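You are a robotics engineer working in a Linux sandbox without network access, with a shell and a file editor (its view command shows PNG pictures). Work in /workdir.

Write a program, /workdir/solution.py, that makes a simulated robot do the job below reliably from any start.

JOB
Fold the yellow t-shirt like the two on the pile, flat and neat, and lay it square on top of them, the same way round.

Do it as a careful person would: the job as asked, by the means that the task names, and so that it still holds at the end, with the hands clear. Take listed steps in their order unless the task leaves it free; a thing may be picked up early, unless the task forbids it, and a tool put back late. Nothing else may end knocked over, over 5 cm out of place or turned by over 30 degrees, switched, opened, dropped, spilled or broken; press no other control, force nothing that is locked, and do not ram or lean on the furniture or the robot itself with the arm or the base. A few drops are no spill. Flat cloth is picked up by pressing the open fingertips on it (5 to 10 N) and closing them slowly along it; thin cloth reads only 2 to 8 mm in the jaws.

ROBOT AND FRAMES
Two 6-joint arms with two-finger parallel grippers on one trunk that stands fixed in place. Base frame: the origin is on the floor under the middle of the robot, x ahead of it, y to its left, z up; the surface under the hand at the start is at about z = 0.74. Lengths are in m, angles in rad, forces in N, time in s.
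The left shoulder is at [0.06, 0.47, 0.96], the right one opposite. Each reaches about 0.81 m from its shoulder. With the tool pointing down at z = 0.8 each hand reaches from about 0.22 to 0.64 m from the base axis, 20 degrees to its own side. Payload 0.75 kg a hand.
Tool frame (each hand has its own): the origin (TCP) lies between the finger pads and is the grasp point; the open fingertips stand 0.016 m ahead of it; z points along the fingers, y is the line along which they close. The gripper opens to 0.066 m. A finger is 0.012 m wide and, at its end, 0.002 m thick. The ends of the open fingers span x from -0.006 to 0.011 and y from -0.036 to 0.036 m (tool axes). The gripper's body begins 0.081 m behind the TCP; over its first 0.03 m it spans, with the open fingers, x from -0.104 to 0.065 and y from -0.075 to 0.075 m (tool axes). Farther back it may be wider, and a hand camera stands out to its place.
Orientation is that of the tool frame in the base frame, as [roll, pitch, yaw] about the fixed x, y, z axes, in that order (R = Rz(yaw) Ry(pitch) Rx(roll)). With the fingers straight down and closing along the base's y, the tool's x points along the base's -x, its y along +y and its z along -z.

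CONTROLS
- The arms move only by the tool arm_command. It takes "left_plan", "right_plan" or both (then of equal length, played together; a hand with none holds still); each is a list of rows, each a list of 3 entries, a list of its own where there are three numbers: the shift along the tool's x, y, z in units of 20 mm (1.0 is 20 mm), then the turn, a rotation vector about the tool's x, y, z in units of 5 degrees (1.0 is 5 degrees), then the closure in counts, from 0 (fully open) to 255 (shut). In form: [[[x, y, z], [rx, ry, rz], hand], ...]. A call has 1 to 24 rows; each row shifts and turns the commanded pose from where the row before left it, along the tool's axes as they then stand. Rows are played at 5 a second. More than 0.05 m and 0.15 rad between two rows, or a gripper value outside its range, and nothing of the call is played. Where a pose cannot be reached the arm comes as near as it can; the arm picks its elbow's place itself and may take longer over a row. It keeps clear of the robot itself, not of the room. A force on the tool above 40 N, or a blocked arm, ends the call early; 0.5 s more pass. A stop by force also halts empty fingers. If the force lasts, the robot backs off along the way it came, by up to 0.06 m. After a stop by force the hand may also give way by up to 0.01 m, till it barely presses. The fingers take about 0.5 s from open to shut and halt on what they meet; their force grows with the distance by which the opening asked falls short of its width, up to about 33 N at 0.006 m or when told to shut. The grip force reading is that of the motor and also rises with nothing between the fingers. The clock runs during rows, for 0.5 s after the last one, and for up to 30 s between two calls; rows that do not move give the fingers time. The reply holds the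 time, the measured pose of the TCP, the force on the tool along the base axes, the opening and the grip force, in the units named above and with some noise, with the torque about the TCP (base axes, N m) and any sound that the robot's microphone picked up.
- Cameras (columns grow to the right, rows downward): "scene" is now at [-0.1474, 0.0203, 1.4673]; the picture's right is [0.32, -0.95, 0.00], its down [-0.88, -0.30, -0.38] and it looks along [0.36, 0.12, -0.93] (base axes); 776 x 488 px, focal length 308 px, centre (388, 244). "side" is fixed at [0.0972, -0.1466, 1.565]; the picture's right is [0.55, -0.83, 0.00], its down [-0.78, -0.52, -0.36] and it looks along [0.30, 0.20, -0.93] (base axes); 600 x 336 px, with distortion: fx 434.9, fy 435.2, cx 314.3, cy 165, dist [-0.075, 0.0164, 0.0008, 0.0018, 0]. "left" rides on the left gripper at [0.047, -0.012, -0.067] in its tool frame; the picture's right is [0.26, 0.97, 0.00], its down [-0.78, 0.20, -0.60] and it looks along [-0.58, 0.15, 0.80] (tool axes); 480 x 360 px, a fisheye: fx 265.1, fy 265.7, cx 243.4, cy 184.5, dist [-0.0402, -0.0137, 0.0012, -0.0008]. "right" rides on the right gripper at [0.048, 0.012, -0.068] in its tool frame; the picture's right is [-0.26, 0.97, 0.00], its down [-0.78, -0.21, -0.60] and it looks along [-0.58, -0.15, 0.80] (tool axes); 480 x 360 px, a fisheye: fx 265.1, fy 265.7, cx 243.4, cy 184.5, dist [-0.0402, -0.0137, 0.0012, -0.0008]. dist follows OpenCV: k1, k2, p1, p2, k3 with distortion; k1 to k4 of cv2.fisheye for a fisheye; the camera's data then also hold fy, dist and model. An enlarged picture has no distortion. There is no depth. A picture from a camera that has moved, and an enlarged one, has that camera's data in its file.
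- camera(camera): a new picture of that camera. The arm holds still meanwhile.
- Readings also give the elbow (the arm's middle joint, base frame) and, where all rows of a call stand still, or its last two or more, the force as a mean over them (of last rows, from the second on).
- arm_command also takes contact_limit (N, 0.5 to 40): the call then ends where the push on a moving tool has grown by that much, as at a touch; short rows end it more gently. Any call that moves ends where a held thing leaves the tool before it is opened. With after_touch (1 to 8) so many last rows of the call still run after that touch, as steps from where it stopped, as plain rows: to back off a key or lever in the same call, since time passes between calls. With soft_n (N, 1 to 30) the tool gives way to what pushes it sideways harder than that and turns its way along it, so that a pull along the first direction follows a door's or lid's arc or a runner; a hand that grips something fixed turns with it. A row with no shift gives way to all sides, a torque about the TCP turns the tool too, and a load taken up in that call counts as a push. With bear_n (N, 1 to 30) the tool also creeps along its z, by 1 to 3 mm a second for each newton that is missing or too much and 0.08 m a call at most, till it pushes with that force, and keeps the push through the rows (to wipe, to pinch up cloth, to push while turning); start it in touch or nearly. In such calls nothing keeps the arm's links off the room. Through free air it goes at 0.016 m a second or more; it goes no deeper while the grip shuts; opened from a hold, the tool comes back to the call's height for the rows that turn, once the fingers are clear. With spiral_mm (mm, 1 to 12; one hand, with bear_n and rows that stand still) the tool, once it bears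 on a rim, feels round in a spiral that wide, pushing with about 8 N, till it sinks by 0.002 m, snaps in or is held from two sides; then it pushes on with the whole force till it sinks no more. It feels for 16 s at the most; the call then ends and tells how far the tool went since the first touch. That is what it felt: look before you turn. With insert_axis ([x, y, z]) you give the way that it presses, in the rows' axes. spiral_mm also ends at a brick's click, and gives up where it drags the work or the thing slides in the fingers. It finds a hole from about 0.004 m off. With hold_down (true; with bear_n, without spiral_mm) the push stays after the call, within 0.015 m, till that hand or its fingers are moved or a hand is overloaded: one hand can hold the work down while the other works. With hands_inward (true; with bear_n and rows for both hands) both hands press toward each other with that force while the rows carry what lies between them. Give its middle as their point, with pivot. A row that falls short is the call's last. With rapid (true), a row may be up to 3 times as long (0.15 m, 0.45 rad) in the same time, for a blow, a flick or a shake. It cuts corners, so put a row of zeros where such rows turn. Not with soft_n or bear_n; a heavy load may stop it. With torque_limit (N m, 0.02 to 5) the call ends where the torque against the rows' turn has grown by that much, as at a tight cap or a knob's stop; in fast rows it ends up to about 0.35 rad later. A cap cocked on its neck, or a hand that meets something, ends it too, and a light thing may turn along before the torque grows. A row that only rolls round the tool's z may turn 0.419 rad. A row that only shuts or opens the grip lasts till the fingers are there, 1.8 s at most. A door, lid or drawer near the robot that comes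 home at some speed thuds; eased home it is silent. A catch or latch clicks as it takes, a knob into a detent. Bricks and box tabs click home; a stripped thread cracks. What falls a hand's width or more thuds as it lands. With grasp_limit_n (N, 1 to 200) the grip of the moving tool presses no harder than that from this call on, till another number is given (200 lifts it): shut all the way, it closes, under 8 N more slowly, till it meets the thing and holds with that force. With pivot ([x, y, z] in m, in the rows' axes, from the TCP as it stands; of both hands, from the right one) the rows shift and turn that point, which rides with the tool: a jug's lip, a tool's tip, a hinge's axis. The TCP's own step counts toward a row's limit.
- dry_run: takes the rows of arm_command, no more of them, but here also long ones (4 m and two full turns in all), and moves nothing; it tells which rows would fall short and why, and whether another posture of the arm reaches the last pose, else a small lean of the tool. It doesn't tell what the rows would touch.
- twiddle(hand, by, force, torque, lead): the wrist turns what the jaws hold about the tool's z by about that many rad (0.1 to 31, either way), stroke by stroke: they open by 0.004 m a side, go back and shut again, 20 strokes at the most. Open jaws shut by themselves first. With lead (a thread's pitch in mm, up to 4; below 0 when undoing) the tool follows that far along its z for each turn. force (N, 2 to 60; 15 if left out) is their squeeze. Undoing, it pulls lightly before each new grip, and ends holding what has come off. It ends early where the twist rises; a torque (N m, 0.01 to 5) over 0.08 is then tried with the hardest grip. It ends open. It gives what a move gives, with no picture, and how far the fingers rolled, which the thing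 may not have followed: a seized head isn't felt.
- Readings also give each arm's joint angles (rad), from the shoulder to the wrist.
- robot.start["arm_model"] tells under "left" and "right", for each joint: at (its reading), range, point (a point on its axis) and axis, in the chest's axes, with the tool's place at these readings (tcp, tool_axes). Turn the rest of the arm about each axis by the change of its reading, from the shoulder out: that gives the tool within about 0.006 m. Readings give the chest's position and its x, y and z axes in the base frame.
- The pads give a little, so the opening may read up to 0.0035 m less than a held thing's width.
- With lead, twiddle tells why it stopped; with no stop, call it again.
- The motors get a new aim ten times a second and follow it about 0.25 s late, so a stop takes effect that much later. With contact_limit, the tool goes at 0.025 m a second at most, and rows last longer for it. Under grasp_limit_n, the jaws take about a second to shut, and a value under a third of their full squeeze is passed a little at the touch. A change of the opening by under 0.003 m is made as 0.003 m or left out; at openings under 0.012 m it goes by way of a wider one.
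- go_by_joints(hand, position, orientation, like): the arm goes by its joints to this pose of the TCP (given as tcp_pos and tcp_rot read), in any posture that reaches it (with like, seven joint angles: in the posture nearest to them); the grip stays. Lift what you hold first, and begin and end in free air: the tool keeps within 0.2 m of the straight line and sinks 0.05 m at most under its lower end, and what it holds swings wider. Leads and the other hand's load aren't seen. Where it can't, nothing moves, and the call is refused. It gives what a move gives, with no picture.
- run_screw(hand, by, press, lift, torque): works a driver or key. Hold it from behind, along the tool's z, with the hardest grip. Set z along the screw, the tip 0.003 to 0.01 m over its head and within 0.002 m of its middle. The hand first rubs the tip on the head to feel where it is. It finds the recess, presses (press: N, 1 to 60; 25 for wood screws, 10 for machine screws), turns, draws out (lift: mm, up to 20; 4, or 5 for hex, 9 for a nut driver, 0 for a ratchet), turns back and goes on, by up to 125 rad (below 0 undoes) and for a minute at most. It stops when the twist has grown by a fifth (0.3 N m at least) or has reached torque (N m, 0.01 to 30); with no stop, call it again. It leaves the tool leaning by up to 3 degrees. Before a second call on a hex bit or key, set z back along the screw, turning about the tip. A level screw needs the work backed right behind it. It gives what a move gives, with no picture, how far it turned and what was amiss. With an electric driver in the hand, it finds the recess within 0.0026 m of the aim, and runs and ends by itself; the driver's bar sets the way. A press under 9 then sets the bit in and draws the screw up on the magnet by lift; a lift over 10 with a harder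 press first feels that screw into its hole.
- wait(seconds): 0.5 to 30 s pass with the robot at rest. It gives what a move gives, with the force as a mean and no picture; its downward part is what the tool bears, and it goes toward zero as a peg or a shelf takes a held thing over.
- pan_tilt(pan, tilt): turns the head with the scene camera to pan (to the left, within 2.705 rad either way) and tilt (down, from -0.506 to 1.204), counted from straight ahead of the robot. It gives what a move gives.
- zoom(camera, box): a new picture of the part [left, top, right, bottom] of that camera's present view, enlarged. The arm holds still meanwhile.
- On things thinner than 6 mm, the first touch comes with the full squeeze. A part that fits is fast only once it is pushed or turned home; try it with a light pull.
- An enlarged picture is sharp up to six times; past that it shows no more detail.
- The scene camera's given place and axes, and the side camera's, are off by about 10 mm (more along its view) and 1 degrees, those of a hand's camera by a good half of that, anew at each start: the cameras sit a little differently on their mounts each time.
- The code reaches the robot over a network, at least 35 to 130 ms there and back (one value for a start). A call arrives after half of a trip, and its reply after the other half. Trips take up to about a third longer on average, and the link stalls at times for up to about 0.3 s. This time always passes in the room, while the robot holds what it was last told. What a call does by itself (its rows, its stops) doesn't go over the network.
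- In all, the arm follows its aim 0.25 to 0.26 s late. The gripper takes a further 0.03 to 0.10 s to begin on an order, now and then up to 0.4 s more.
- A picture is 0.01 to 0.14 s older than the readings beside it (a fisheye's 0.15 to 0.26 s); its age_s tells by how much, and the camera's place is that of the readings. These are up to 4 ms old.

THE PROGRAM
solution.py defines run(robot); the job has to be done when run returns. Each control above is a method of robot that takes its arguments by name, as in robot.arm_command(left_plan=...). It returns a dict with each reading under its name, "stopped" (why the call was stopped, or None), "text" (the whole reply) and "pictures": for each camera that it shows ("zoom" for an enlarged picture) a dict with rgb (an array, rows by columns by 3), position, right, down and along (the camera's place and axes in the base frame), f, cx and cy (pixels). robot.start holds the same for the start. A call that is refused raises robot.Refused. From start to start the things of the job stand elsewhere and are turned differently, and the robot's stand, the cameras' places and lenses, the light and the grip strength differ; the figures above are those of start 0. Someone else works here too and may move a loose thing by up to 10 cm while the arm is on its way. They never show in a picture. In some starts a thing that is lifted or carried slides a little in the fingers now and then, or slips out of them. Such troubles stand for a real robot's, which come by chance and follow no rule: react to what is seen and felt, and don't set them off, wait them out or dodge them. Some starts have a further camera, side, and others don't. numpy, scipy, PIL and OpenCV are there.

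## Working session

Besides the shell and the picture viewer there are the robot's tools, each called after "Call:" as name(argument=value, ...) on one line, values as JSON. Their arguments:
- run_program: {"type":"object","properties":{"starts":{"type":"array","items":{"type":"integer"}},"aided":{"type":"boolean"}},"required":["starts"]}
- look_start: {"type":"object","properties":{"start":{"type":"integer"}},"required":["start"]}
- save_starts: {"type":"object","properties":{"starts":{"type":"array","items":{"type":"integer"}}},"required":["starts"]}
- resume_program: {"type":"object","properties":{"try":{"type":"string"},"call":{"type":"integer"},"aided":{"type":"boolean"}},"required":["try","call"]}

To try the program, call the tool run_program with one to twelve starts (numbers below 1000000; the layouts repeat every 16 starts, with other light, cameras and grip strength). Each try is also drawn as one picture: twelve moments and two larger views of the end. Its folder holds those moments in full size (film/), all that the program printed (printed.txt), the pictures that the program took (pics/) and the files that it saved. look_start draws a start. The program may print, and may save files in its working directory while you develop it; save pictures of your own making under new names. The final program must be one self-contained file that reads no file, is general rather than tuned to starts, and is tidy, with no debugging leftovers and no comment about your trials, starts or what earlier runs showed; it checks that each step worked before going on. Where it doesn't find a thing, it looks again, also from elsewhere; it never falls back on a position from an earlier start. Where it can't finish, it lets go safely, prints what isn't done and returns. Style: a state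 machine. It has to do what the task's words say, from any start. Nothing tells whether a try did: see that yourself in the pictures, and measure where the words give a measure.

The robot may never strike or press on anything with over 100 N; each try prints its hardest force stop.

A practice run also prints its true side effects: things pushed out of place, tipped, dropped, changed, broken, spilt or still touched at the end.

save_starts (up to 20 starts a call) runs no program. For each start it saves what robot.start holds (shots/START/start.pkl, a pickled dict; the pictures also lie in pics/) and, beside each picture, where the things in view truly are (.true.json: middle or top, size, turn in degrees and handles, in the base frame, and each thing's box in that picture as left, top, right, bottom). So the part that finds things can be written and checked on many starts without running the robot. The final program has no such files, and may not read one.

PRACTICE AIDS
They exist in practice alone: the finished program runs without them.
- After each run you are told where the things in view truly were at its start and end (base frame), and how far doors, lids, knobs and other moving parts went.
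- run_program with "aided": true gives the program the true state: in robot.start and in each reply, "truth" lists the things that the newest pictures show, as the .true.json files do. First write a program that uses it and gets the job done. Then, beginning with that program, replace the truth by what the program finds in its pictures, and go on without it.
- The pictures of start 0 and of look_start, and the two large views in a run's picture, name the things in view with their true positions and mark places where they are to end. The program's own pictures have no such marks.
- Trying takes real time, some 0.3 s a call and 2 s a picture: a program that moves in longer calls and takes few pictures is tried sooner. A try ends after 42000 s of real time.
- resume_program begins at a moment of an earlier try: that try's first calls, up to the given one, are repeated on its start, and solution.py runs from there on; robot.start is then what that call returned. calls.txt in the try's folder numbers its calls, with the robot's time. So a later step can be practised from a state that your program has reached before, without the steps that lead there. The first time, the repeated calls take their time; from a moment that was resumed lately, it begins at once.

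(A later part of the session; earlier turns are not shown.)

```bash
cd /workdir/dev/src; cat a_base.py
```

```text
"""Spread a crumpled t-shirt, fold it like the shirts on the pile and lay it on top of them.

The shirt is hung from two far ends till it falls open, and laid face up. Both hands then take it
along one of its two long creases and lay it down in a zigzag, which tucks both sides and sleeves
under. This strip is lifted by its middle, so that it hangs folded in half, and laid on the pile.
A pile that not both hands can reach is slid nearer first, and back at the end. Each step starts
from a new picture, and each result is measured before the next step begins.
"""
import contextlib
import itertools
from collections import namedtuple

import cv2
import numpy as np
from scipy import ndimage
from scipy.optimize import least_squares
from scipy.spatial import cKDTree
from scipy.spatial.transform import Rotation
from scipy.stats import siegelslopes

HANDS = ("left", "right")
UP = np.array([0.0, 0.0, 1.0])
TABLE_Z = 0.74
PILE_HEIGHT, PACKET_HEIGHT = 0.04, 0.032     # of the two shirts on the pile, and of a freshly folded one

# The robot.
SHOULDER = {"left": np.array([0.06, 0.47, 0.96]), "right": np.array([0.06, -0.47, 0.96])}
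UPPER_ARM, FOREARM = 0.3058, 0.300
LOWEST_UPPER_ARM = np.radians(9.7)
FINGERTIP = np.array([0.002, 0.0, 0.016])       # from the TCP, tool axes
WRIST = np.array([-0.002, 0.0, -0.2157])        # from the fingertip, tool axes
FULL_OPENING = 0.066
ANY_CLOTH, TWO_LAYERS, FOUR_LAYERS = 0.0006, 0.0025, 0.004  # the least openings at which shut fingers hold so much
DECK_X, DECK_Z = 0.175, 0.84                    # front edge and top of the robot's own deck
STEEPEST_PITCH = 0.8
FARTHEST_ROLLS = (2.0, 2.85)                    # of the forearm and of the hand
FASTEST_BEND = 0.22                             # of an elbow in one row; faster, the shoulder lags and the hand dips
# Outer points of a hand, from the fingertip in tool axes.
HAND_HULL = np.array([[x, y * side, z] for side in (-1, 1) for x, y, z in (
    (0.018, 0.030, -0.040), (-0.018, 0.030, -0.040), (0.030, 0.045, -0.070), (-0.030, 0.045, -0.070),
    (0.035, 0.075, -0.097), (-0.035, 0.075, -0.097), (0.063, 0.020, -0.076), (0.040, 0.075, -0.130),
    (-0.080, 0.025, -0.100), (-0.125, 0.025, -0.105), (-0.125, 0.025, -0.150), (-0.045, 0.040, -0.216),
    (0.045, 0.040, -0.216))])


class StepFailed(Exception):
    """A step did not work; the state machine lets go and looks again."""


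class NotFound(StepFailed):
    """Something is not in view; the state machine looks again from another pose of the head."""


class OutOfReach(StepFailed):
    """The hands cannot both take the shirt; the state machine draws it nearer with one of them."""


# ---------------------------------------------------------------- geometry

def unit(v):
    v = np.asarray(v, float)
    return v / np.linalg.norm(v)


def heading(angle):
    return np.array([np.cos(angle), np.sin(angle)])


def angle_of(v):
    return np.arctan2(v[1], v[0])


def left_of(v):
    return np.array([-v[1], v[0]])


def wrap(angle, period=2 * np.pi):
    return (angle + period / 2) % period - period / 2


def at(xy, height):
    """The point that lies so high over a place on the table."""
    return np.array([xy[0], xy[1], TABLE_Z + height])


def depth_in(polygon, points):
    """How far points lie inside a convex polygon (below zero: outside)."""
    edges = np.roll(polygon, -1, axis=0) - polygon
    normals = np.stack([-edges[:, 1], edges[:, 0]], 1) / np.linalg.norm(edges, axis=1)[:, None]
    if (polygon.mean(0) - polygon[0]) @ normals[0] < 0:
        normals = -normals
    return (np.asarray(points)[..., :2] @ normals.T - (polygon * normals).sum(1)).min(-1)


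class Frame:
    """Axes on the table: v runs from a garment's collar toward its hem, u across it."""

    def __init__(self, origin, along):
        self.origin = np.asarray(origin, float)
        self.v = unit(along)
        self.u = left_of(self.v)

    def world(self, uv):
        return self.origin + np.asarray(uv, float) @ np.array([self.u, self.v])

    def local(self, xy):
        return (np.asarray(xy)[..., :2] - self.origin) @ np.array([self.u, self.v]).T


# ---------------------------------------------------------------- reach

def tool_rotation(yaw, pitch=0.0):
    """Fingers down, closing across the heading yaw, and pitched to point along that heading."""
    return Rotation.from_euler("ZY", [yaw, np.pi - pitch])


def azimuth(hand, point):
    return angle_of(np.asarray(point)[:2] - SHOULDER[hand][:2])


def nearer_hand(xy):
    return HANDS[int(xy[1] < 0)]


def wrist_range(height):
    """How far from the shoulder's axis the wrist gets at a height over the shoulder."""
    straight = np.sqrt(np.maximum((UPPER_ARM + FOREARM - 0.005) ** 2 - height ** 2, 0))
    drop = np.maximum(UPPER_ARM * np.sin(LOWEST_UPPER_ARM) - height, 0)
    bent = UPPER_ARM * np.cos(LOWEST_UPPER_ARM) + np.sqrt(np.maximum(FOREARM ** 2 - drop ** 2, 0))
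    return np.minimum(straight, bent)


def reach_margin(hand, tip, rot):
    wrist = tip + rot.apply(WRIST) - SHOULDER[hand]
    return wrist_range(wrist[..., 2]) - np.hypot(wrist[..., 0], wrist[..., 1])


def elbow_bend(hand, tip, rot):
    way = np.linalg.norm(tip + rot.apply(WRIST) - SHOULDER[hand])
    return 2 * np.arccos(min(way / (UPPER_ARM + FOREARM), 1.0))


def longest_tilt(height):
    """The tool's tilt that reaches farthest with the hand still clear of the table."""
    return np.interp(height, [0.0, 0.02, 0.06, 0.25], [STEEPEST_PITCH, 0.9, 1.1, 1.5])


def best_margin(hand, xy, height):
    """The reach to spare at places over the table when the tool tilts as far as it may."""
    tilt = longest_tilt(height)
    wrist_height = TABLE_Z + height - WRIST[2] * np.cos(tilt) - SHOULDER[hand][2]
    limit = wrist_range(wrist_height) - WRIST[2] * np.sin(tilt)
    return limit - np.linalg.norm(np.asarray(xy) - SHOULDER[hand][:2], axis=-1)


def within_reach(hand, tip):
    """A point that lies a little beyond a hand's reach, drawn in toward its shoulder."""
    missing = np.clip(0.003 - best_margin(hand, tip[:2], tip[2] - TABLE_Z), 0.0, 0.03)
    return tip - np.r_[missing * heading(azimuth(hand, tip)), 0.0]


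def leaned(hand, tip, rot):
    """The orientation nearest to rot in which the hand reaches tip."""
    if reach_margin(hand, tip, rot) >= 0:
        return rot
    tilt = longest_tilt(tip[2] - TABLE_Z)
    goal = np.r_[heading(azimuth(hand, tip)) * np.sin(tilt), -np.cos(tilt)]
    fingers = rot.apply(UP)
    turn = unit(np.cross(fingers, goal) + 1e-9) * np.arccos(np.clip(fingers @ goal, -1, 1))
    options = Rotation.from_rotvec(np.linspace(0, 1, 41)[:, None] * turn) * rot
    reached = np.flatnonzero(reach_margin(hand, tip, options) >= 0)
    if not len(reached):
        raise StepFailed(f"the {hand} hand cannot reach {np.round(tip, 3)}")
    return options[int(reached[0])]


def swung(hand, tip, rot):
    """The least turn of rot about the vertical with which the hand reaches tip, or comes nearest to it."""
    turn = wrap(azimuth(hand, tip) - angle_of(rot.apply(UP)))
    options = Rotation.from_rotvec(np.linspace(0, turn, 41)[:, None] * UP) * rot
    return options[int(np.minimum(reach_margin(hand, tip, options), 0.002).argmax())]


def forearm_points(hand, tip, rot):
    """Points on the forearm's axis, from the wrist to the elbow, which stands upward."""
    wrist = tip + rot.apply(WRIST)
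    way = wrist - SHOULDER[hand]
    along = (UPPER_ARM ** 2 - FOREARM ** 2 + way @ way) / (2 * np.linalg.norm(way))
    rise = np.sqrt(max(UPPER_ARM ** 2 - along ** 2, 0))
    elbow = SHOULDER[hand] + along * unit(way) + rise * unit(UP - way * way[2] / (way @ way))
    return np.linspace(wrist, elbow, 16)


def untwisted(hand, tip, rot):
    """rot, turned toward straight down as far as the two rolling joints of the wrist need to keep off their ends."""
    fingers = rot.apply(UP)
    turn = unit(np.cross(fingers, -UP) + 1e-9) * np.arccos(np.clip(-fingers[2], -1, 1))
    for share in np.linspace(0, 1, 31):
        option = Rotation.from_rotvec(share * turn) * rot
        wrist, *_, elbow = forearm_points(hand, tip, option)
        along, beside = unit(wrist - elbow), np.r_[left_of(heading(azimuth(hand, wrist))), 0.0]
        bend = np.array([np.cross(beside, along), beside, along]) @ option.as_matrix()
        if abs(angle_of(bend[:, 2])) < FARTHEST_ROLLS[0] and abs(angle_of(-bend[2])) < FARTHEST_ROLLS[1]:
            return option
    return rot


def hand_points(tip, rot):
    return tip + rot.apply(HAND_HULL)


def depth_in_deck(points):
    return np.minimum(DECK_X + 0.018 - points[..., 0], DECK_Z + 0.015 - points[..., 2]).max(-1)


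def feasible(hand, tip, rot):
    """The orientation nearest to rot in which the hand reaches tip and leans clear of the robot's deck."""
    for lean in np.arange(0, 1.1, 0.03):
        option = leaned(hand, tip, untwisted(hand, tip, Rotation.from_rotvec([0, lean, 0]) * rot))
        if depth_in_deck(hand_points(tip, option)) < 0:
            return option
    raise StepFailed(f"the {hand} hand would touch the robot's deck")


def hands_gap(first, second):
    """The free distance between two hands, each given as (tip, rot), along the line between them."""
    a, b = hand_points(*first), hand_points(*second)
    line = unit((b.mean(0) - a.mean(0)) * [1, 1, 0])
    return (b @ line).min() - (a @ line).max()


def forearms_gap(poses):
    """How near a forearm's axis comes to the other hand; poses maps both hands to (tip, rot)."""
    return min(cKDTree(forearm_points(one, *poses[one])).query(hand_points(*poses[other]))[0].min()
               for one, other in (HANDS, HANDS[::-1]))


# ---------------------------------------------------------------- arms

Waypoint = namedtuple("Waypoint", "tip rot opening", defaults=(None, None, None))


class Arms:
    """Moves both hands through fingertip waypoints and keeps track of what they were told."""

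    def __init__(self, robot):
        self.robot = robot
        self.reading = robot.start
        self.offset = {hand: np.zeros(3) for hand in HANDS}
        self.aim = {hand: self.measured(hand) for hand in HANDS}

    def shift_readings(self, offsets):
        """Takes into account that the fingertips truly lie beside where they are read."""
        for hand, offset in offsets.items():
            self.offset[hand] = self.offset[hand] + np.r_[offset, 0.0]
            self.aim[hand] = self.aim[hand]._replace(tip=self.aim[hand].tip + np.r_[offset, 0.0])

    def measured(self, hand):
        rot = Rotation.from_euler("xyz", self.reading[f"{hand}_tcp_rot"])
        tip = np.array(self.reading[f"{hand}_tcp_pos"]) + rot.apply(FINGERTIP) + self.offset[hand]
        return Waypoint(tip, rot, self.reading[f"{hand}_opening"])

    def lag(self, hand):
        return self.measured(hand).tip - self.aim[hand].tip

    def height(self, hand):
        return self.measured(hand).tip[2] - TABLE_Z

    def holds(self, hand, least=ANY_CLOTH):
        return self.aim[hand].opening < 0.001 and self.measured(hand).opening > least

    def span(self):
        return np.linalg.norm(self.measured("left").tip - self.measured("right").tip)

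    def is_twisted(self, hand):
        """Whether the forearm has rolled far round, as it does where the wrist passes through straight."""
        return abs(self.reading[f"{hand}_joint angles"][4]) > 1.3

    def go_by_joints(self, hand, goal):
        """Takes an empty hand to a waypoint in the arm's usual posture, whatever a stop has made of its aim."""
        self.reading = self.robot.go_by_joints(
            hand=hand, position=(goal.tip - self.offset[hand] - goal.rot.apply(FINGERTIP)).tolist(),
            orientation=goal.rot.as_euler("xyz").tolist(), like=self.robot.start[f"{hand}_joint angles"])
        self.aim[hand] = goal._replace(opening=self.aim[hand].opening)
        log("   by joints", hand, self.lag(hand), self.reading["stopped"], self.reading[f"{hand}_joint angles"])  #D

    def move(self, routes, speed=0.24):
        """Routes maps hands to equally many waypoints; what a waypoint leaves out is kept."""
        last = {hand: self.aim[hand] for hand in routes}
        steps = []
        for targets in zip(*routes.values()):
            goal = {hand: Waypoint(*(old if new is None else new for old, new in zip(last[hand], target)))
                    for hand, target in zip(routes, targets)}
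            steps += self._between(last, goal, speed * 0.2)
            last = goal
        last = {hand: self.aim[hand] for hand in routes}
        rows = []
        for step in steps:
            goal = {}
            for hand, (tip, rot, opening) in step.items():
                tip = within_reach(hand, tip - self.offset[hand])
                goal[hand] = Waypoint(tip + self.offset[hand], feasible(hand, tip, rot), opening)
            bending = max(abs(elbow_bend(hand, *goal[hand][:2]) - elbow_bend(hand, *last[hand][:2])) for hand in goal)
            rows += self._between(last, goal, 0.0485, bending / FASTEST_BEND)
            last = goal
        for first in range(0, len(rows), 24):
            self._play(rows[first:first + 24])

    @staticmethod
    def _between(start, goal, longest, fewest=1):
        turns = {hand: (start[hand].rot.inv() * goal[hand].rot).as_rotvec() for hand in goal}
        count = max(fewest, 1)
        for hand, turn in turns.items():
            way = np.linalg.norm(goal[hand].tip - start[hand].tip)
            angle = np.linalg.norm(turn)
            count = max(count, (way + 0.016 * angle) / 0.0495, way / longest - 1e-6, angle / 0.147)
        count = int(np.ceil(count))
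        return [{hand: Waypoint(start[hand].tip + (goal[hand].tip - start[hand].tip) * share,
                                start[hand].rot * Rotation.from_rotvec(turn * share), goal[hand].opening)
                 for hand, turn in turns.items()} for share in np.arange(1, count + 1) / count]

    def _play(self, rows):
        plans = {}
        for hand in rows[0]:
            plan, old = [], self.aim[hand]
            for new in (row[hand] for row in rows):
                shift = new.tip - new.rot.apply(FINGERTIP) - old.tip + old.rot.apply(FINGERTIP)
                closure = np.clip(255 * (1 - new.opening / FULL_OPENING), 0, 255)
                plan.append([(old.rot.inv().apply(shift) / 0.02).tolist(),
                             ((old.rot.inv() * new.rot).as_rotvec() / np.radians(5)).tolist(), int(closure)])
                old = new
            plans[f"{hand}_plan"] = plan
        self.reading = self.robot.arm_command(**plans)
        self.aim.update(rows[-1])
        log_move(self, rows)  #D
        missing = max(np.linalg.norm(self.lag(hand)) for hand in rows[0])
        if self.reading["stopped"] or "short by" in self.reading["text"] or missing > 0.05:
            log("   TEXT", [l for l in self.reading["text"].splitlines() if not l.startswith(("left", "right_", "right j", "chest", "head")) or "reach" in l])  #D
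            for hand in rows[0]:
                reached = self.measured(hand)
                self.aim[hand] = reached if reached.opening > 0.009 else reached._replace(opening=self.aim[hand].opening)
            if self.reading["stopped"] or missing > 0.025:
                raise StepFailed(self.reading["stopped"] or "a hand fell short of its way")
```

```bash
cd /workdir/dev/src; cat f_machine.py | sed -n 1,330p
```

```text
# ---------------------------------------------------------------- the job

PARKED = {"left": Waypoint(at([0.24, 0.5], 0.27), tool_rotation(-0.7, 0.3)),
          "right": Waypoint(at([0.24, -0.5], 0.27), tool_rotation(0.7, 0.3))}
HEAD_POSES = ((0.0, 0.85), (0.0, 1.0), (-0.25, 0.9), (0.25, 0.9))
PRESS = 0.011                                   # how far under the table a pinching hand aims
RETRY_ROLLS = (0.0, 0.06, -0.06, 0.11)          # a pinch misses where the hand leans, so that one finger stays in the air
SLEEVE_SPAN = 0.39
PILE_ROOM = 0.025                               # that the fingers need beside the pile
STRIP_WIDTHS = (0.144, 0.182)                   # between which a good strip's width lies
# How far the hands pitch inward for a strip's width: that keeps its tucked sides from swinging out.
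TOE_IN = ((0.147, 0.17), (0.15, 0.6))
SIZE_TOLERANCE, STICKING_TOLERANCE = 0.025, 0.015
MOST_FAILURES, MOST_OPENINGS, MOST_TUCKS, MOST_PUSHES = 8, 8, 3, 3


def letting_go(tip, way, sweep=0.025, opening=0.022):
    """Waypoints that open the fingers a little, stroke the pinched edge flat along way, and rise."""
    return [Waypoint(tip + np.r_[way * sweep * share, rise], None, opening)
            for share, rise in ((0.15, 0.0), (0.45, 0.0), (0.8, 0.0), (1.0, 0.01), (1.0, 0.04), (1.0, 0.08))]


class Folder:
    """The state machine: each state is a method that returns the next one."""

    def __init__(self, robot):
        self.robot = robot
        self.arms = Arms(robot)
        self.head_poses = itertools.cycle(HEAD_POSES)
        self.overview = self.correction = self.table = None
        self.pile = self.home = None            # the pile, and where it stood before it was slid
        self.shirt = self.frame = self.collar = self.open_sides = self.width = None
        self.spot = self.span = self.side = self.rots = None    # how the hands lay what they hold
        self.lookout = self.assess              # the state that looks again after a failure
        self.failures = self.openings = self.tucks = self.pushes = 0
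        self.stacked, self.undone = False, "the shirt is not folded"

    # ------------------------------------------------------------ looking

    def zoom(self, corners):
        """An enlarged picture that holds these points."""
        view = View(self.overview, self.correction)
        pixels = view.pixel(corners)
        limit = np.array(view.rgb.shape[1::-1]) - 1
        box = np.r_[np.clip(pixels.min(0), 0, limit - 20), np.clip(pixels.max(0), 20, limit)]
        picture = self.robot.zoom(camera="scene", box=[int(edge) for edge in box])["pictures"]["zoom"]
        return View(picture, self.correction)

    def zoom_on(self, centre, half, height=0.0):
        return self.zoom([at(centre + half * np.array([i, j]), height) for i in (-1, 1) for j in (-1, 1)])

    def zoom_on_table(self):
        return self.zoom([at([x, y], 0.0) for x, y in ((0.35, 0.66), (0.35, -0.66), (0.12, 0.0), (1.0, 0.0))])

    def park(self, hands=HANDS, opening=0.032):
        tips = {hand: self.arms.aim[hand].tip for hand in hands}
        for hand in filter(self.arms.is_twisted, hands):
            self.lift(max(tips[hand][2] - TABLE_Z, 0.17), [hand])
            self.arms.go_by_joints(hand, PARKED[hand])
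            tips[hand] = PARKED[hand].tip
        self.arms.move({hand: [Waypoint(at(tip, max(tip[2] - TABLE_Z, 0.1))), PARKED[hand]._replace(opening=opening)]
                        for hand, tip in tips.items()})

    def pile_in(self, wide):
        rough = find_pile(wide, [0.5, 0.0], 0.65, 0.003)
        return rough and find_pile(self.zoom_on(rough.frame.origin, 0.16, 0.03), rough.frame.origin, 0.17, 0.00125)

    def see_pile(self, wide):
        pile = self.pile_in(wide)
        if not pile:
            raise NotFound("the pile is not in view")
        self.pile = pile

    def look(self, height=0.004):
        """Takes the hands out of the way and finds the shirt anew."""
        self.park()
        wide = self.zoom_on_table()
        outline = Shirt(Plan(wide, [0.5, 0.0], 0.65, 0.004, height)).outline
        centre, half = (outline.min(0) + outline.max(0)) / 2, np.ptp(outline, axis=0).max() / 2 + 0.05
        self.shirt = Shirt(Plan(self.zoom_on(centre, half - 0.02, height), centre, half, 0.00125, height))
        show(self)  #D
        return wide

    def see_packet(self):
        """The folded shirt as it lies on the pile."""
        self.look(PILE_HEIGHT + PACKET_HEIGHT / 2)
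        return Box(true_outline(self.shirt.plan, self.shirt.outline, PACKET_HEIGHT), self.pile.frame.v)

    def sight_fingertips(self, wide, clearance, x, half):
        """Shows both shut hands to the camera against bare table, near x and half to each side."""
        middles = np.array([[x + dx, y] for dx in np.arange(0, 0.11, 0.02) for y in (0.03, 0.07, -0.02, -0.07, -0.12)])
        tips = np.array([[at(middle + [0, side * half], 0.12) for side in SIDES] for middle in middles])
        bare = np.minimum(clearance(wide.place(wide.pixel(tips), 0.0)).min(1), 0.06)
        reach = np.min([best_margin(hand, tips[:, i, :2], 0.0) for i, hand in enumerate(HANDS)], 0)
        tips = tips[(bare + np.minimum(reach - 0.02, 0) * 10).argmax()]
        self.arms.move({hand: [Waypoint(tip, tool_rotation(-side * 1.25, 0.6), 0.0)]
                        for hand, side, tip in zip(HANDS, SIDES, tips)})
        view = self.zoom_on(tips.mean(0)[:2], half + 0.1, 0.12)
        pixels = {hand: find_fingertip(view, self.arms.measured(hand)) for hand in HANDS}
        return [(hand, self.arms.measured(hand).tip, view.picture, pixel)
                for hand, pixel in pixels.items() if pixel is not None]

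    # ------------------------------------------------------------ handling

    def for_both(self, grips):
        """Two grips, each given to the hand that is better placed for it."""
        choices = [dict(zip(HANDS, order)) for order in (grips, grips[::-1])]
        choices = [c for c in choices if (c["left"].meet - c["right"].meet)[1] > -0.03]
        rated = [(choose_postures(choice, self.pile), choice) for choice in choices]
        rated = [(cost_of(postures.values()), choice) for postures, choice in rated if postures]
        if not rated:
            raise OutOfReach("the shirt lies out of reach")
        return min(rated, key=lambda item: item[0])[1]

    def pinch(self, grips):
        """Pinches up the cloth, after a last look that it still lies there."""
        chosen = choose_postures(grips, self.pile)
        if not chosen:
            raise OutOfReach("the shirt lies out of reach")
        log("   pinch", *[f"{h} meet {grips[h].meet} place {p.place} cost {p.cost:.2f} fingers {p.rot.apply(UP)} y {p.rot.apply([0, 1, 0])}" for h, p in chosen.items()])  #D
        self.arms.move({hand: [Waypoint(at(place, 0.09), rot, grips[hand].width), Waypoint(at(place, 0.045), rot)]
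                        for hand, (_, place, rot) in chosen.items()})
        centre, half = self.shirt.plan.centre, self.shirt.plan.count * self.shirt.plan.cell
        if self.shirt.has_moved(Plan(self.zoom_on(centre, half), centre, half, 0.002, 0.004)):
            raise StepFailed("the shirt was moved")
        drift = {hand: 0.7 * self.arms.lag(hand)[:2] for hand in grips}
        strokes = {}
        for retry, roll in enumerate(RETRY_ROLLS):
            shifts = {hand: retry * grip.step - drift[hand] for hand, grip in grips.items()
                      if not self.arms.holds(hand, grip.least)}
            if not shifts:
                break
            if retry:
                log("   RETRY", list(shifts))  #D
                turns = {hand: Rotation.from_rotvec(np.r_[left_of(grips[hand].across), 0.0] * roll) for hand in shifts}
                self.press({hand: strokes[hand][::-1] for hand in shifts}, 0.016)
                self.arms.move({hand: [Waypoint(None, turns[hand] * chosen[hand].rot, grips[hand].width)] for hand in shifts})
            self.arms.move({hand: [Waypoint(at(chosen[hand].place + shift, grips[hand].width / 2 * np.sin(grips[hand].roll) + rise))
                                   for rise in (0.016, 0.005, -0.002)] for hand, shift in shifts.items()})
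            log("   roll", *[f"{h} {np.degrees(self.arms.measured(h).rot.apply([0, 1, 0])[2] * np.sign(self.arms.measured(h).rot.apply([0, 1, 0])[:2] @ grips[h].across)):.1f} T{self.arms.reading[h + '_ft_torque']}" for h in shifts])  #D
            strokes = {hand: self.shutting(hand, grips[hand].meet + shift, grips[hand].roll) for hand, shift in shifts.items()}
            self.press(strokes, 0.03)
        self.check_hold(grips)

    def shutting(self, hand, meet, roll):
        """Waypoints on the level at which the open fingertips touch, that shut them along the table toward meet."""
        start, _, opening = self.arms.aim[hand]
        sinking = opening / 2 * np.sin(roll) - 0.003
        return [Waypoint(at(start[:2] + (meet - start[:2]) * share, self.arms.height(hand) - sinking * share),
                         None, opening * (1 - share)) for share in (0.0, 0.0, 0.0, 0.2, 0.4, 0.6, 0.8, 1.0)]

    def press(self, strokes, height):
        """Plays strokes with the fingertips pressed down, more lightly where the force gets too high, and rises."""
        for share in (1.0, 0.7, 0.3):
            with contextlib.suppress(StepFailed):
                return self.arms.move({hand: [point._replace(tip=point.tip - share * PRESS * UP) for point in stroke]
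                                       + [Waypoint(at(stroke[-1].tip, height))] for hand, stroke in strokes.items()})
        raise StepFailed("the fingers could not be pressed on the cloth")

    def check_hold(self, hands=HANDS):
        for hand in hands:
            if not self.arms.holds(hand):
                raise StepFailed(f"the {hand} hand holds no cloth")

    def lift(self, height, hands=HANDS):
        self.arms.move({hand: [Waypoint(at(self.arms.aim[hand].tip, height))] for hand in hands})

    def let_go(self, ways, **how):
        self.arms.move({hand: letting_go(self.arms.aim[hand].tip, way, **how) for hand, way in ways.items()})

    def carry(self, path, hands=HANDS):
        """The hands, their span apart across the spot's axis, go through (v, height) along it."""
        spot, routes = self.spot, {}
        for (hand, side), own in zip(sides_for(spot.v).items(), SIDES):
            rot = tool_rotation(angle_of(-side * spot.u) + own * 0.17, 0.35)
            routes[hand] = [Waypoint(at(spot.world([side * self.span / 2, v]), height), rot) for v, height in path]
        self.arms.move({hand: routes[hand] for hand in hands})

    def along_crease(self, path, speed=0.24):
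        """The hands at the crease's ends go through (u, height), each given for both or for each of them."""
        routes = {}
        for i, (hand, end) in enumerate(zip(self.rots, (-1, 1))):
            v = CREASE_MIDDLE + end * self.span / 2
            own = [[np.broadcast_to(value, 2)[i] for value in point] for point in path]
            routes[hand] = [Waypoint(at(self.spot.world([self.side * u, v]), height), self.rots[hand]) for u, height in own]
        self.arms.move(routes, speed)
        self.check_hold()

    def let_go_crease(self):
        self.let_go({hand: unit(end * self.spot.v + 1.5 * self.side * self.spot.u) for hand, end in zip(self.rots, (-1, 1))})

    def hold_fold(self, frame, path, speed=0.24, slope=0.0):
        """The hands at the fold go through (v, height) in a frame; slope is how much too high the left one runs."""
        turn = Rotation.from_rotvec(UP * wrap(angle_of(frame.v) - angle_of(self.frame.v)))
        routes = {}
        for (hand, side), own in zip(sides_for(frame.v).items(), SIDES):
            tips = [at(frame.world([side * self.span / 2, v]), height - own * slope / 2) for v, height in path]
            routes[hand] = [Waypoint(tip, swung(hand, tip, turn * self.rots[hand])) for tip in tips]
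        self.arms.move(routes, speed)

    def push_pile(self, goal):
        """Slides the pile sideways to a goal frame with the open fingertips of the nearer hand, low on its side."""
        frame = self.pile.frame
        side = np.sign(frame.local(goal.origin)[0])
        hand = nearer_hand(frame.origin)

        def beside(frame, gap, height):
            return at(frame.world([-side * (self.pile.size[0] / 2 + 0.004 + gap), 0.0]), height)

        ahead = azimuth(hand, beside(frame, 0.0, 0.0))
        halfway = tool_rotation(ahead + wrap(angle_of(side * frame.u) - ahead) / 2, 0.5)
        first, last = (tool_rotation(angle_of(side * each.u), 0.5) for each in (frame, goal))
        self.pushes += 1
        self.arms.move({hand: [Waypoint(beside(frame, 0.05, 0.2), halfway, 0.06), Waypoint(beside(frame, 0.05, 0.11), first),
                               Waypoint(beside(frame, 0.05, 0.02))]})
        self.arms.move({hand: [Waypoint(beside(frame, 0.04, 0.007))] + [Waypoint(beside(goal, 0.0, 0.007), last)] * 2}, 0.08)
        self.arms.move({hand: [Waypoint(beside(goal, 0.04, 0.025)), Waypoint(beside(goal, 0.05, 0.11)),
                               Waypoint(beside(goal, 0.05, 0.2), halfway)]})
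        self.pile.frame = goal

    # ------------------------------------------------------------ states: opening the shirt

    def survey(self):
        """Finds the table, then sets the camera right by where it sees the fingertips."""
        pan, tilt = next(self.head_poses)
        self.robot.pan_tilt(pan=pan, tilt=tilt)
        self.park(opening=0.0)
        self.overview = self.robot.camera(camera="scene")["pictures"]["scene"]
        self.correction = np.zeros(6)
        wide = self.zoom_on_table()
        plan = Plan(wide, [0.5, 0.0], 0.65, 0.004, 0.0)
        pile = find_pile(wide, [0.5, 0.0], 0.65, 0.003)
        if not pile:
            raise NotFound("the pile is not in view")
        table = find_table(plan, pile.frame.origin)
        room = plan.cell * ndimage.distance_transform_edt(plan.fill(table) & (yellow_mask(plan) + blue_mask(plan) == 0))
        sightings = []
        for x, half in ((0.52, 0.11), (0.36, 0.13), (0.45, 0.09), (0.3, 0.1)):
            sightings += self.sight_fingertips(wide, lambda xy: plan.read(room, xy), x, half)
            solution = solve_camera(sightings)
            if solution:
                self.correction, offsets = solution
                self.arms.shift_readings(offsets)
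                corners = wide.pixel([at(corner, 0.0) for corner in table])
                self.table = View(wide.picture, self.correction).place(corners, 0.0)
                return self.lookout
        raise NotFound("the fingertips were not seen clearly")

    def assess(self):
        """Sees whether the shirt lies open and face up, with its hem and collar free."""
        self.see_pile(self.look())
        hem = self.shirt.match(HEM_PATTERN)
        log(f"   hem {hem.score:.2f} area {self.shirt.area:.3f} print", self.shirt.shows_print, "frame", hem.frame.origin, hem.frame.v)  #D
        self.frame = hem.frame if hem.score > 0.7 and self.shirt.area > 0.048 else None
        if self.frame:
            collar = self.shirt.collar(hem.frame)
            log(f"   collar {collar.score:.4f} at", hem.frame.local(collar.frame.origin), collar.frame.v)  #D
            self.collar, self.open_sides = collar.frame, SIDES
            if collar.score > 0.005 and self.shirt.shows_print and self.shirt.area > 0.06:
                return self.hang_by_crease
        return self.choose_opening

    def choose_opening(self):
        """Chooses where to take a shirt that does not lie open."""
        self.openings += 1
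        if self.openings > MOST_OPENINGS:
            self.undone = "the shirt could not be spread flat, so it is not folded"
            return self.finish
        has_sleeves = bool(self.shirt.sleeve_ends(self.frame))
        if self.frame and not (has_sleeves and self.shirt.shows_print):
            return self.hang_by_hem
        return self.hang_by_sleeves if has_sleeves else self.open_heap

    def open_heap(self):
        """Takes the shirt by its two far ends; of the nearer one, which is seen better, it takes less."""
        ends = self.shirt.far_ends()
        if depth_in(self.pile.corners(PILE_ROOM), [end for end, _ in ends]).max() > 0:
            return self.draw_off_pile
        self.pinch(self.for_both([end_grip(end, out, depth) for (end, out), depth in zip(ends, (0.01, 0.015))]))
        return self.spread

    def draw_off_pile(self):
        """Drags a heap by its free end until the fingers have room between its other end and the pile."""
        end, out = max(self.shirt.far_ends(), key=lambda item: np.linalg.norm(item[0] - self.pile.frame.origin))
        hand, way = nearer_hand(end), unit(end - self.pile.frame.origin)
        self.pinch({hand: end_grip(end, out, 0.01)})
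        self.arms.move({hand: [Waypoint(at(end + 0.08 * way, 0.02))]}, 0.12)
        self.let_go({hand: way})
        return self.assess

    def hang_by_sleeves(self):
        """Takes the shirt by the ends of its sleeves."""
        ends = self.shirt.sleeve_ends(self.frame)
        self.pinch(self.for_both([edge_grip(end, self.shirt.way_out(end), 0.022) for end in ends]))
        return self.spread

    def spread(self):
        """Draws the hands apart in the air; where the shirt is taut too soon, slack lets it fall open."""
        self.spot = opening_spot(self.table, self.pile, SLEEVE_SPAN)
        log("   spot", self.spot.origin, self.spot.v)  #D
        self.span = np.clip(self.arms.span(), 0.24, SLEEVE_SPAN)
        self.lift(0.13)
        for _ in range(3):
            self.carry([(-0.25, 0.3), (-0.25, 0.34)])
            while self.span < SLEEVE_SPAN and self.arms.span() > self.span - 0.02:
                self.span = min(self.span + 0.03, SLEEVE_SPAN)
                self.carry([(-0.25, 0.34)])
            keep(self.zoom_on(self.spot.world([0, -0.25]), 0.25, 0.25).rgb, "hang"); log("   span", self.arms.span(), self.span)  #D
            self.check_hold()
            if self.arms.span() > SLEEVE_SPAN - 0.025:
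                return self.lay_open
            self.span = 0.24
            self.carry([(-0.25, 0.4), (-0.2, 0.33), (-0.25, 0.4)])
        return self.recover

    def lay_open(self):
        """Lays the hanging shirt on its back, its collar away from the robot."""
        self.carry(LAY_OPEN)
        self.let_go({"left": self.spot.u, "right": -self.spot.u})
        return self.assess

    def hang_by_hem(self):
        """Hangs the shirt from the corners of its hem, so that its top unfolds, and lays it down again."""
        frame = self.frame
        self.pinch(self.for_both([edge_grip(frame.world([side * HEM_GRIP, LENGTH]), frame.v, 0.022) for side in SIDES]))
        self.spot, self.span = hem_spot(self.table, self.pile), self.arms.span() + 0.004
        log("   spot", self.spot.origin, self.spot.v, self.span)  #D
        self.lift(0.1)
        self.carry([(0.2, 0.3), (0.12, 0.42)])
        keep(self.zoom_on(self.spot.world([0, 0.15]), 0.25, 0.25).rgb, "hang")  #D
```

```bash
cd /workdir/dev/src; cat f_machine.py | sed -n 331,640p
```

```text
        self.check_hold()
        self.carry([(-0.02, 0.41), (-0.02, 0.38), (0.035, 0.33), (LENGTH - 0.05, 0.04), (LENGTH - 0.02, 0.015)])
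        self.let_go({hand: self.spot.v for hand in HANDS})
        return self.assess

    # ------------------------------------------------------------ states: folding the sides under

    def crease_grips(self, side, collar_hand, hem_hand):
        grips = {}
        for hand, frame, end, station in ((collar_hand, self.collar, -1, 0.06), (hem_hand, self.frame, 1, LENGTH - 0.04)):
            u = side * np.clip(self.shirt.side_edge(frame, side, station, station)[0] - 0.014, 0.055, CREASE)
            place = frame.world([u, self.shirt.end_edge(frame, end, u) - end * 0.023])
            grips[hand] = crease_grip(place, -side * frame.u, -end * frame.v)
        return grips

    def edge_grips(self, side, collar_hand, hem_hand):
        frame, grips = self.frame, {}
        for hand, end in ((collar_hand, -1), (hem_hand, 1)):
            v = self.shirt.end_edge(frame, end, side * 0.04) - end * 0.035
            place = frame.world([side * (self.shirt.side_edge(frame, side, v, v)[0] - 0.025), v])
            grips[hand] = loose_grip(place, frame.v, -side * frame.u)
        return grips

    def take_lengthwise(self, sides, grips_for, spot_for):
        """Pinches both ends of the side that suits the hands best; tells whether there was a way to do so."""
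        options = []
        for side, hands in itertools.product(sides, (HANDS, HANDS[::-1])):
            grips = grips_for(side, *hands)
            postures = choose_postures(grips, self.pile)
            if postures and (grips["left"].meet - grips["right"].meet)[1] > -0.1:
                spot, cost = spot_for(self.table, self.pile, side, *hands)
                log("   option", side, hands[0], f"{cost_of(postures.values()):.2f} {cost:.2f}", spot.origin, spot.v)  #D
                if spot.v @ self.frame.v > 0:
                    options.append((cost_of(postures.values()) + 10 * cost, side, grips, spot))
        if options:
            _, self.side, grips, self.spot = min(options, key=lambda option: option[0])
            self.pinch(grips)
            turn = Rotation.from_rotvec(UP * wrap(angle_of(self.spot.v) - angle_of(self.frame.v)))
            self.rots = {hand: turn * self.arms.aim[hand].rot for hand in grips}
            self.lookout = self.assess
        return bool(options)

    def hang_by_crease(self):
        """Takes the shirt at both ends of the line along which one side is to be folded under."""
        if self.take_lengthwise(self.open_sides, self.crease_grips, strip_spot):
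            return self.stretch_crease
        return self.choose_opening

    def stretch_crease(self):
        """Lets the shirt hang from the crease and draws that taut."""
        self.span = CREASE_SPAN
        self.lift(0.08)
        self.along_crease([(0.04, 0.2), TUCK[0]])
        while self.arms.span() > self.span - 0.014 and self.span < LENGTH - 0.02:
            self.span += 0.014
            self.along_crease(TUCK[:1])
        log("   span", self.arms.span(), "asked", self.span)  #D
        return self.tuck_sides

    def tuck_sides(self):
        """Lays the far side down, the body over it, and the held side under the body."""
        self.along_crease([(u, height + TUCK_EXTRA) for u, height in TUCK[1:TUCK_TURN]]
                          + [(u + TUCK_EXTRA, height) for u, height in TUCK[TUCK_TURN:]], 0.18)
        self.lookout, self.tucks = self.check_strip, self.tucks + 1
        self.let_go_crease()
        return self.check_strip

    def check_strip(self):
        """Measures the strip; a crooked one is tucked anew."""
        self.see_pile(self.look(0.008))
        box = Box(self.shirt.outline, self.spot.v)
        self.frame = Frame(box.frame.world([0.0, box.frame.local(box.outline)[:, 1].min()]), box.frame.v)
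        self.width, length = box.size
        edges = np.array([self.shirt.side_edge(self.frame, side, 0.06, LENGTH - 0.04) for side in SIDES])
        log("   strip", box.size, self.frame.origin, self.frame.v, "ends", *[f"{self.shirt.end_edge(self.frame, e, 0.0):.3f}" for e in (-1, 1)])  #D
        for edge in edges: log("   edge", (1000 * edge[::3]).round())  #D
        collar = self.shirt.collar(self.frame); log("   strip collar", collar.score, self.frame.local(collar.frame.origin), "print", self.frame.local(self.shirt.print_centre))  #D
        if length < LENGTH - 0.05 or self.width > 2 * HALF_WIDTH - 0.05 or not self.shirt.shows_print:
            self.lookout = self.assess
            return self.assess
        bumps = max(from_line(edge).max() for edge in edges)
        off_middle = abs(self.frame.local(self.shirt.print_centre)[0] - PRINT_OFFSET)
        log(f"   bumps {bumps:.3f} off middle {off_middle:.3f}")  #D
        taper = np.ptp(edges.sum(0)); log(f"   taper {taper:.3f}")  #D
        is_good = (STRIP_WIDTHS[0] < self.width < STRIP_WIDTHS[1] and np.ptp(edges.sum(0)) < 0.03
                   and bumps < 0.015 and off_middle < 0.02)
        is_good = is_good and self.tucks >= globals().get("FORCE_TUCKS", 0)  #D
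        if not is_good and self.tucks < MOST_TUCKS:
            return self.hang_by_edge
        return self.fetch_pile if fetching_shift(self.table, self.pile).any() else self.take_strip

    def hang_by_edge(self):
        """Takes a crooked strip at both ends of one long edge; where it cannot, the strip stays as it is."""
        if self.take_lengthwise(SIDES, self.edge_grips, unfolding_spot):
            return self.unfold_side
        self.tucks = MOST_TUCKS
        return self.check_strip

    def unfold_side(self):
        """Lets the strip hang from its edge, so that the other side falls open, and lays it down so."""
        self.span = self.arms.span() + 0.03
        self.lift(0.08)
        self.along_crease([(-0.04, 0.22), UNFOLD[0]])
        self.along_crease(UNFOLD[1:], 0.18)
        self.let_go_crease()
        return self.check_side

    def check_side(self):
        """Sees whether that side lies open, with a straight edge and the collar in its place."""
        self.see_pile(self.look())
        side, frame = -self.side, Box(self.shirt.outline, self.spot.v).frame
        hem = self.shirt.end_edge(frame, 1, 0.0)
        edge = self.shirt.side_edge(frame, side, hem - 0.16, hem - 0.04)
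        self.frame = Frame(frame.world([side * (np.median(edge) - HALF_WIDTH), hem - LENGTH]), frame.v)
        self.collar, score = self.shirt.collar(self.frame)
        log("   side", (1000 * edge).round(), "collar", score, self.frame.local(self.collar.origin), "area", self.shirt.area)  #D
        if score > 0.005 and self.shirt.shows_print and np.ptp(edge) < 0.025:
            self.open_sides = [side]
            return self.hang_by_crease
        return self.assess

    # ------------------------------------------------------------ states: stacking

    def fetch_pile(self):
        """Slides the pile to where both hands reach over it."""
        if self.pushes >= MOST_PUSHES:
            self.undone = "the pile could not be brought within reach, so the shirt is not on it"
            return self.finish
        self.home = self.home or self.pile.frame
        self.push_pile(Frame(self.pile.frame.origin + fetching_shift(self.table, self.pile), self.pile.frame.v))
        return self.check_strip

    def take_strip(self):
        """Takes the strip by both sides at half its length."""
        frame, grips = self.frame, {}
        for hand, side in sides_for(frame.v).items():
            edge = self.shirt.side_edge(frame, side, HALF_LENGTH - 0.01, HALF_LENGTH + 0.01).mean()
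            grips[hand] = fold_grip(frame.world([side * (edge - 0.023), HALF_LENGTH]), frame.v, -side * frame.u)
        self.pinch(grips)
        self.span = np.linalg.norm(grips["left"].meet - grips["right"].meet) + 0.012
        toe_in = -np.r_[frame.v, 0.0] * np.interp(self.width, *TOE_IN)
        self.rots = {hand: Rotation.from_rotvec(side * toe_in) * self.arms.aim[hand].rot
                     for hand, side in sides_for(frame.v).items()}
        return self.lay_on_pile

    def lay_on_pile(self):
        """Lifts the strip, so that it hangs folded in half, and lays it on the pile, collar first."""
        self.lookout = self.assess
        self.hold_fold(self.frame, [(HALF_LENGTH, 0.15), (HALF_LENGTH, 0.27)])
        keep(self.zoom_on(self.frame.world([0, .2]), 0.14, 0.17).rgb, "packet")  #D
        seen = self.pile_in(self.zoom_on_table())
        if seen and np.abs(seen.size - self.pile.size).max() < 0.01 and seen.frame.v @ self.pile.frame.v > 0.8:
            log("   pile again", seen.frame.origin - self.pile.frame.origin)  #D
            if np.linalg.norm(seen.frame.origin - self.pile.frame.origin) > 0.015:
                self.pile = seen
        pile, path = self.pile.frame, [(v, PILE_HEIGHT + height) for v, height in STACK]
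        self.hold_fold(pile, path[:STACK_TOUCH])
        keep(self.zoom_on(pile.origin, 0.16, 0.15).rgb, "over"); dump("over", (self.zoom_on(pile.origin, 0.18, 0.1).picture, {h: tuple(self.arms.measured(h)) for h in HANDS}))  #D
        self.check_hold()
        try:
            self.hold_fold(pile, path[STACK_TOUCH:], 0.15, self.arms.height("left") - self.arms.height("right"))
        except StepFailed:
            if min(map(self.arms.height, HANDS)) > PILE_HEIGHT + 0.07:
                raise
        keep(self.zoom_on(pile.origin, 0.15, 0.06).rgb, "laid")  #D
        self.lookout = self.check_pile
        self.let_go({hand: side * pile.u for hand, side in sides_for(pile.v).items()}, sweep=0.045, opening=0.03)
        return self.flatten

    def flatten(self):
        """Pats down the ridge that the two grips have left along the fold."""
        self.see_packet(); dump("unpatted", self.shirt.plan.view.picture)  #D
        frame, hand = self.pile.frame, nearer_hand(self.pile.frame.origin)
        side = sides_for(frame.v)[hand]
        self.park(set(HANDS) - {hand})
        rot = tool_rotation(angle_of(-side * frame.u), STEEPEST_PITCH)
        pats = [[Waypoint(at(frame.world([side * u, RIDGE]), PILE_HEIGHT + height), rot) for height in (0.07, 0.009, 0.009, 0.07)]
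                for u in (0.06, -0.06, -0.025, 0.025)]
        self.arms.move({hand: [Waypoint(pats[0][0].tip + 0.05 * UP, rot)]})
        self.arms.move({hand: sum(pats, [])}, 0.12)
        return self.check_pile

    def check_pile(self):
        """Measures the folded shirt against the pile."""
        packet, pile = self.see_packet(), self.pile
        low, high = extent_of(packet.outline, pile.frame) - extent_of(pile.outline, pile.frame)
        sticking_out = -depth_in(packet.corners(), packet.outline).min()
        log("   result size", high - low, "low", low, "high", high, "turn", np.degrees(wrap(angle_of(packet.frame.v) - angle_of(pile.frame.v))).round(), f"out {sticking_out:.3f}")  #D
        log_packet(self)  #D
        self.stacked, self.undone = True, None
        if np.abs([low, high, high - low]).max() > SIZE_TOLERANCE:
            self.undone = "the folded shirt does not lie square on the pile"
        if sticking_out > STICKING_TOLERANCE or not self.shirt.shows_print:
            self.undone = "the shirt on the pile is not folded neatly"
        return self.finish

    def finish(self):
        """Takes the hands away, once the pile stands where it stood."""
        self.lookout = self.finish
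        if self.home:
            self.pushes = 0
            return self.return_pile
        self.park()
        return None

    def return_pile(self):
        """Slides the pile back, and again while it is seen beside its place."""
        home, self.home = self.home, None
        self.push_pile(home)
        if self.stacked:
            self.pile.frame = self.see_packet().frame
        else:
            self.see_pile(self.look())
        across, along = np.abs(self.pile.frame.local(home.origin))
        log("   home", self.pile.frame.local(home.origin), np.degrees(wrap(angle_of(home.v) - angle_of(self.pile.frame.v))))  #D
        if across > max(0.025, along) and self.pushes < MOST_PUSHES:
            self.home = home
            return self.return_pile
        if np.hypot(across, along) > 0.05:
            self.undone = self.undone or "the pile is not back in its place"
        return self.finish

    # ------------------------------------------------------------ states: when a step has failed

    def draw_in(self):
        """Lifts the shirt with one hand, by an end that this hand reaches well."""
        options = []
        for end, hand in itertools.product(self.shirt.outline[::8], HANDS):
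            grip = edge_grip(end, self.shirt.way_out(end), 0.022)
            for posture in postures_for(hand, grip, self.pile)[:1]:
                options.append((posture.cost - 15 * np.linalg.norm(end - self.shirt.centre), hand, grip))
        if not options:
            self.undone = "the shirt lies beyond the reach of both hands"
            return self.finish
        _, hand, grip = min(options, key=lambda option: option[0])
        self.lookout = self.assess
        self.pinch({hand: grip})
        self.lift(0.15, [hand])
        return self.recover

    def recover(self):
        """Lays down slack what hangs from the hands, drawn out over the table; one hand, unless they stand abreast."""
        hanging = [hand for hand in HANDS if self.arms.holds(hand) and self.arms.height(hand) > 0.1]
        if not hanging or not self.pile:
            return self.release
        self.spot = opening_spot(self.table, self.pile, SLEEVE_SPAN)
        ahead, abreast, _ = self.arms.aim["left"].tip - self.arms.aim["right"].tip
        if len(hanging) == 2 and abreast > abs(ahead):
            self.span = self.arms.span() - 0.04
            self.carry([(-0.27, 0.32), (-0.22, 0.2), (-0.06, 0.025)])
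        else:
            holder = max(hanging, key=lambda hand: self.arms.aim[hand].tip[0])
            self.park(set(HANDS) - {holder})
            for span, place in ((-0.15, (-0.1, 0.36)), (SLEEVE_SPAN, (-0.06, 0.025))):
                self.span = span
                self.carry([place], [holder])
        return self.release

    def release(self):
        """Opens both hands, takes them away, and looks again unless too much has failed."""
        for hand, side in zip(HANDS, SIDES):
            tip = self.arms.aim[hand].tip + [0.0, 0.025 * side, 0.03]
            with contextlib.suppress(StepFailed):
                self.arms.move({hand: [Waypoint(None, None, 0.032), Waypoint(tip), Waypoint(at(tip, max(tip[2] - TABLE_Z, 0.15)))]})
        for hand in HANDS:
            self.arms.go_by_joints(hand, PARKED[hand])
        if self.failures >= MOST_FAILURES:
            return self.finish
        return self.lookout if self.table is not None else self.survey

    def run(self):
        state = self.survey
        state = getattr(self, 'first', state)  #D
        while state and self.failures < MOST_FAILURES + 3:
            try:
                checkpoint(self, state)  #D
                state = state()
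            except (StepFailed, self.robot.Refused) as failure:
                log("   FAILED", failure)  #D
                print(f"{state.__name__} failed: {failure}")
                self.failures += 1
                if isinstance(failure, NotFound):
                    self.table = None
                if isinstance(failure, OutOfReach) and self.failures < MOST_FAILURES:
                    state = self.draw_in
                else:
                    state = self.release if state == self.recover else self.recover
        print(f"Not done: {self.undone}." if self.undone else "The shirt lies folded on the pile.")


def run(robot):
    Folder(robot).run()
```

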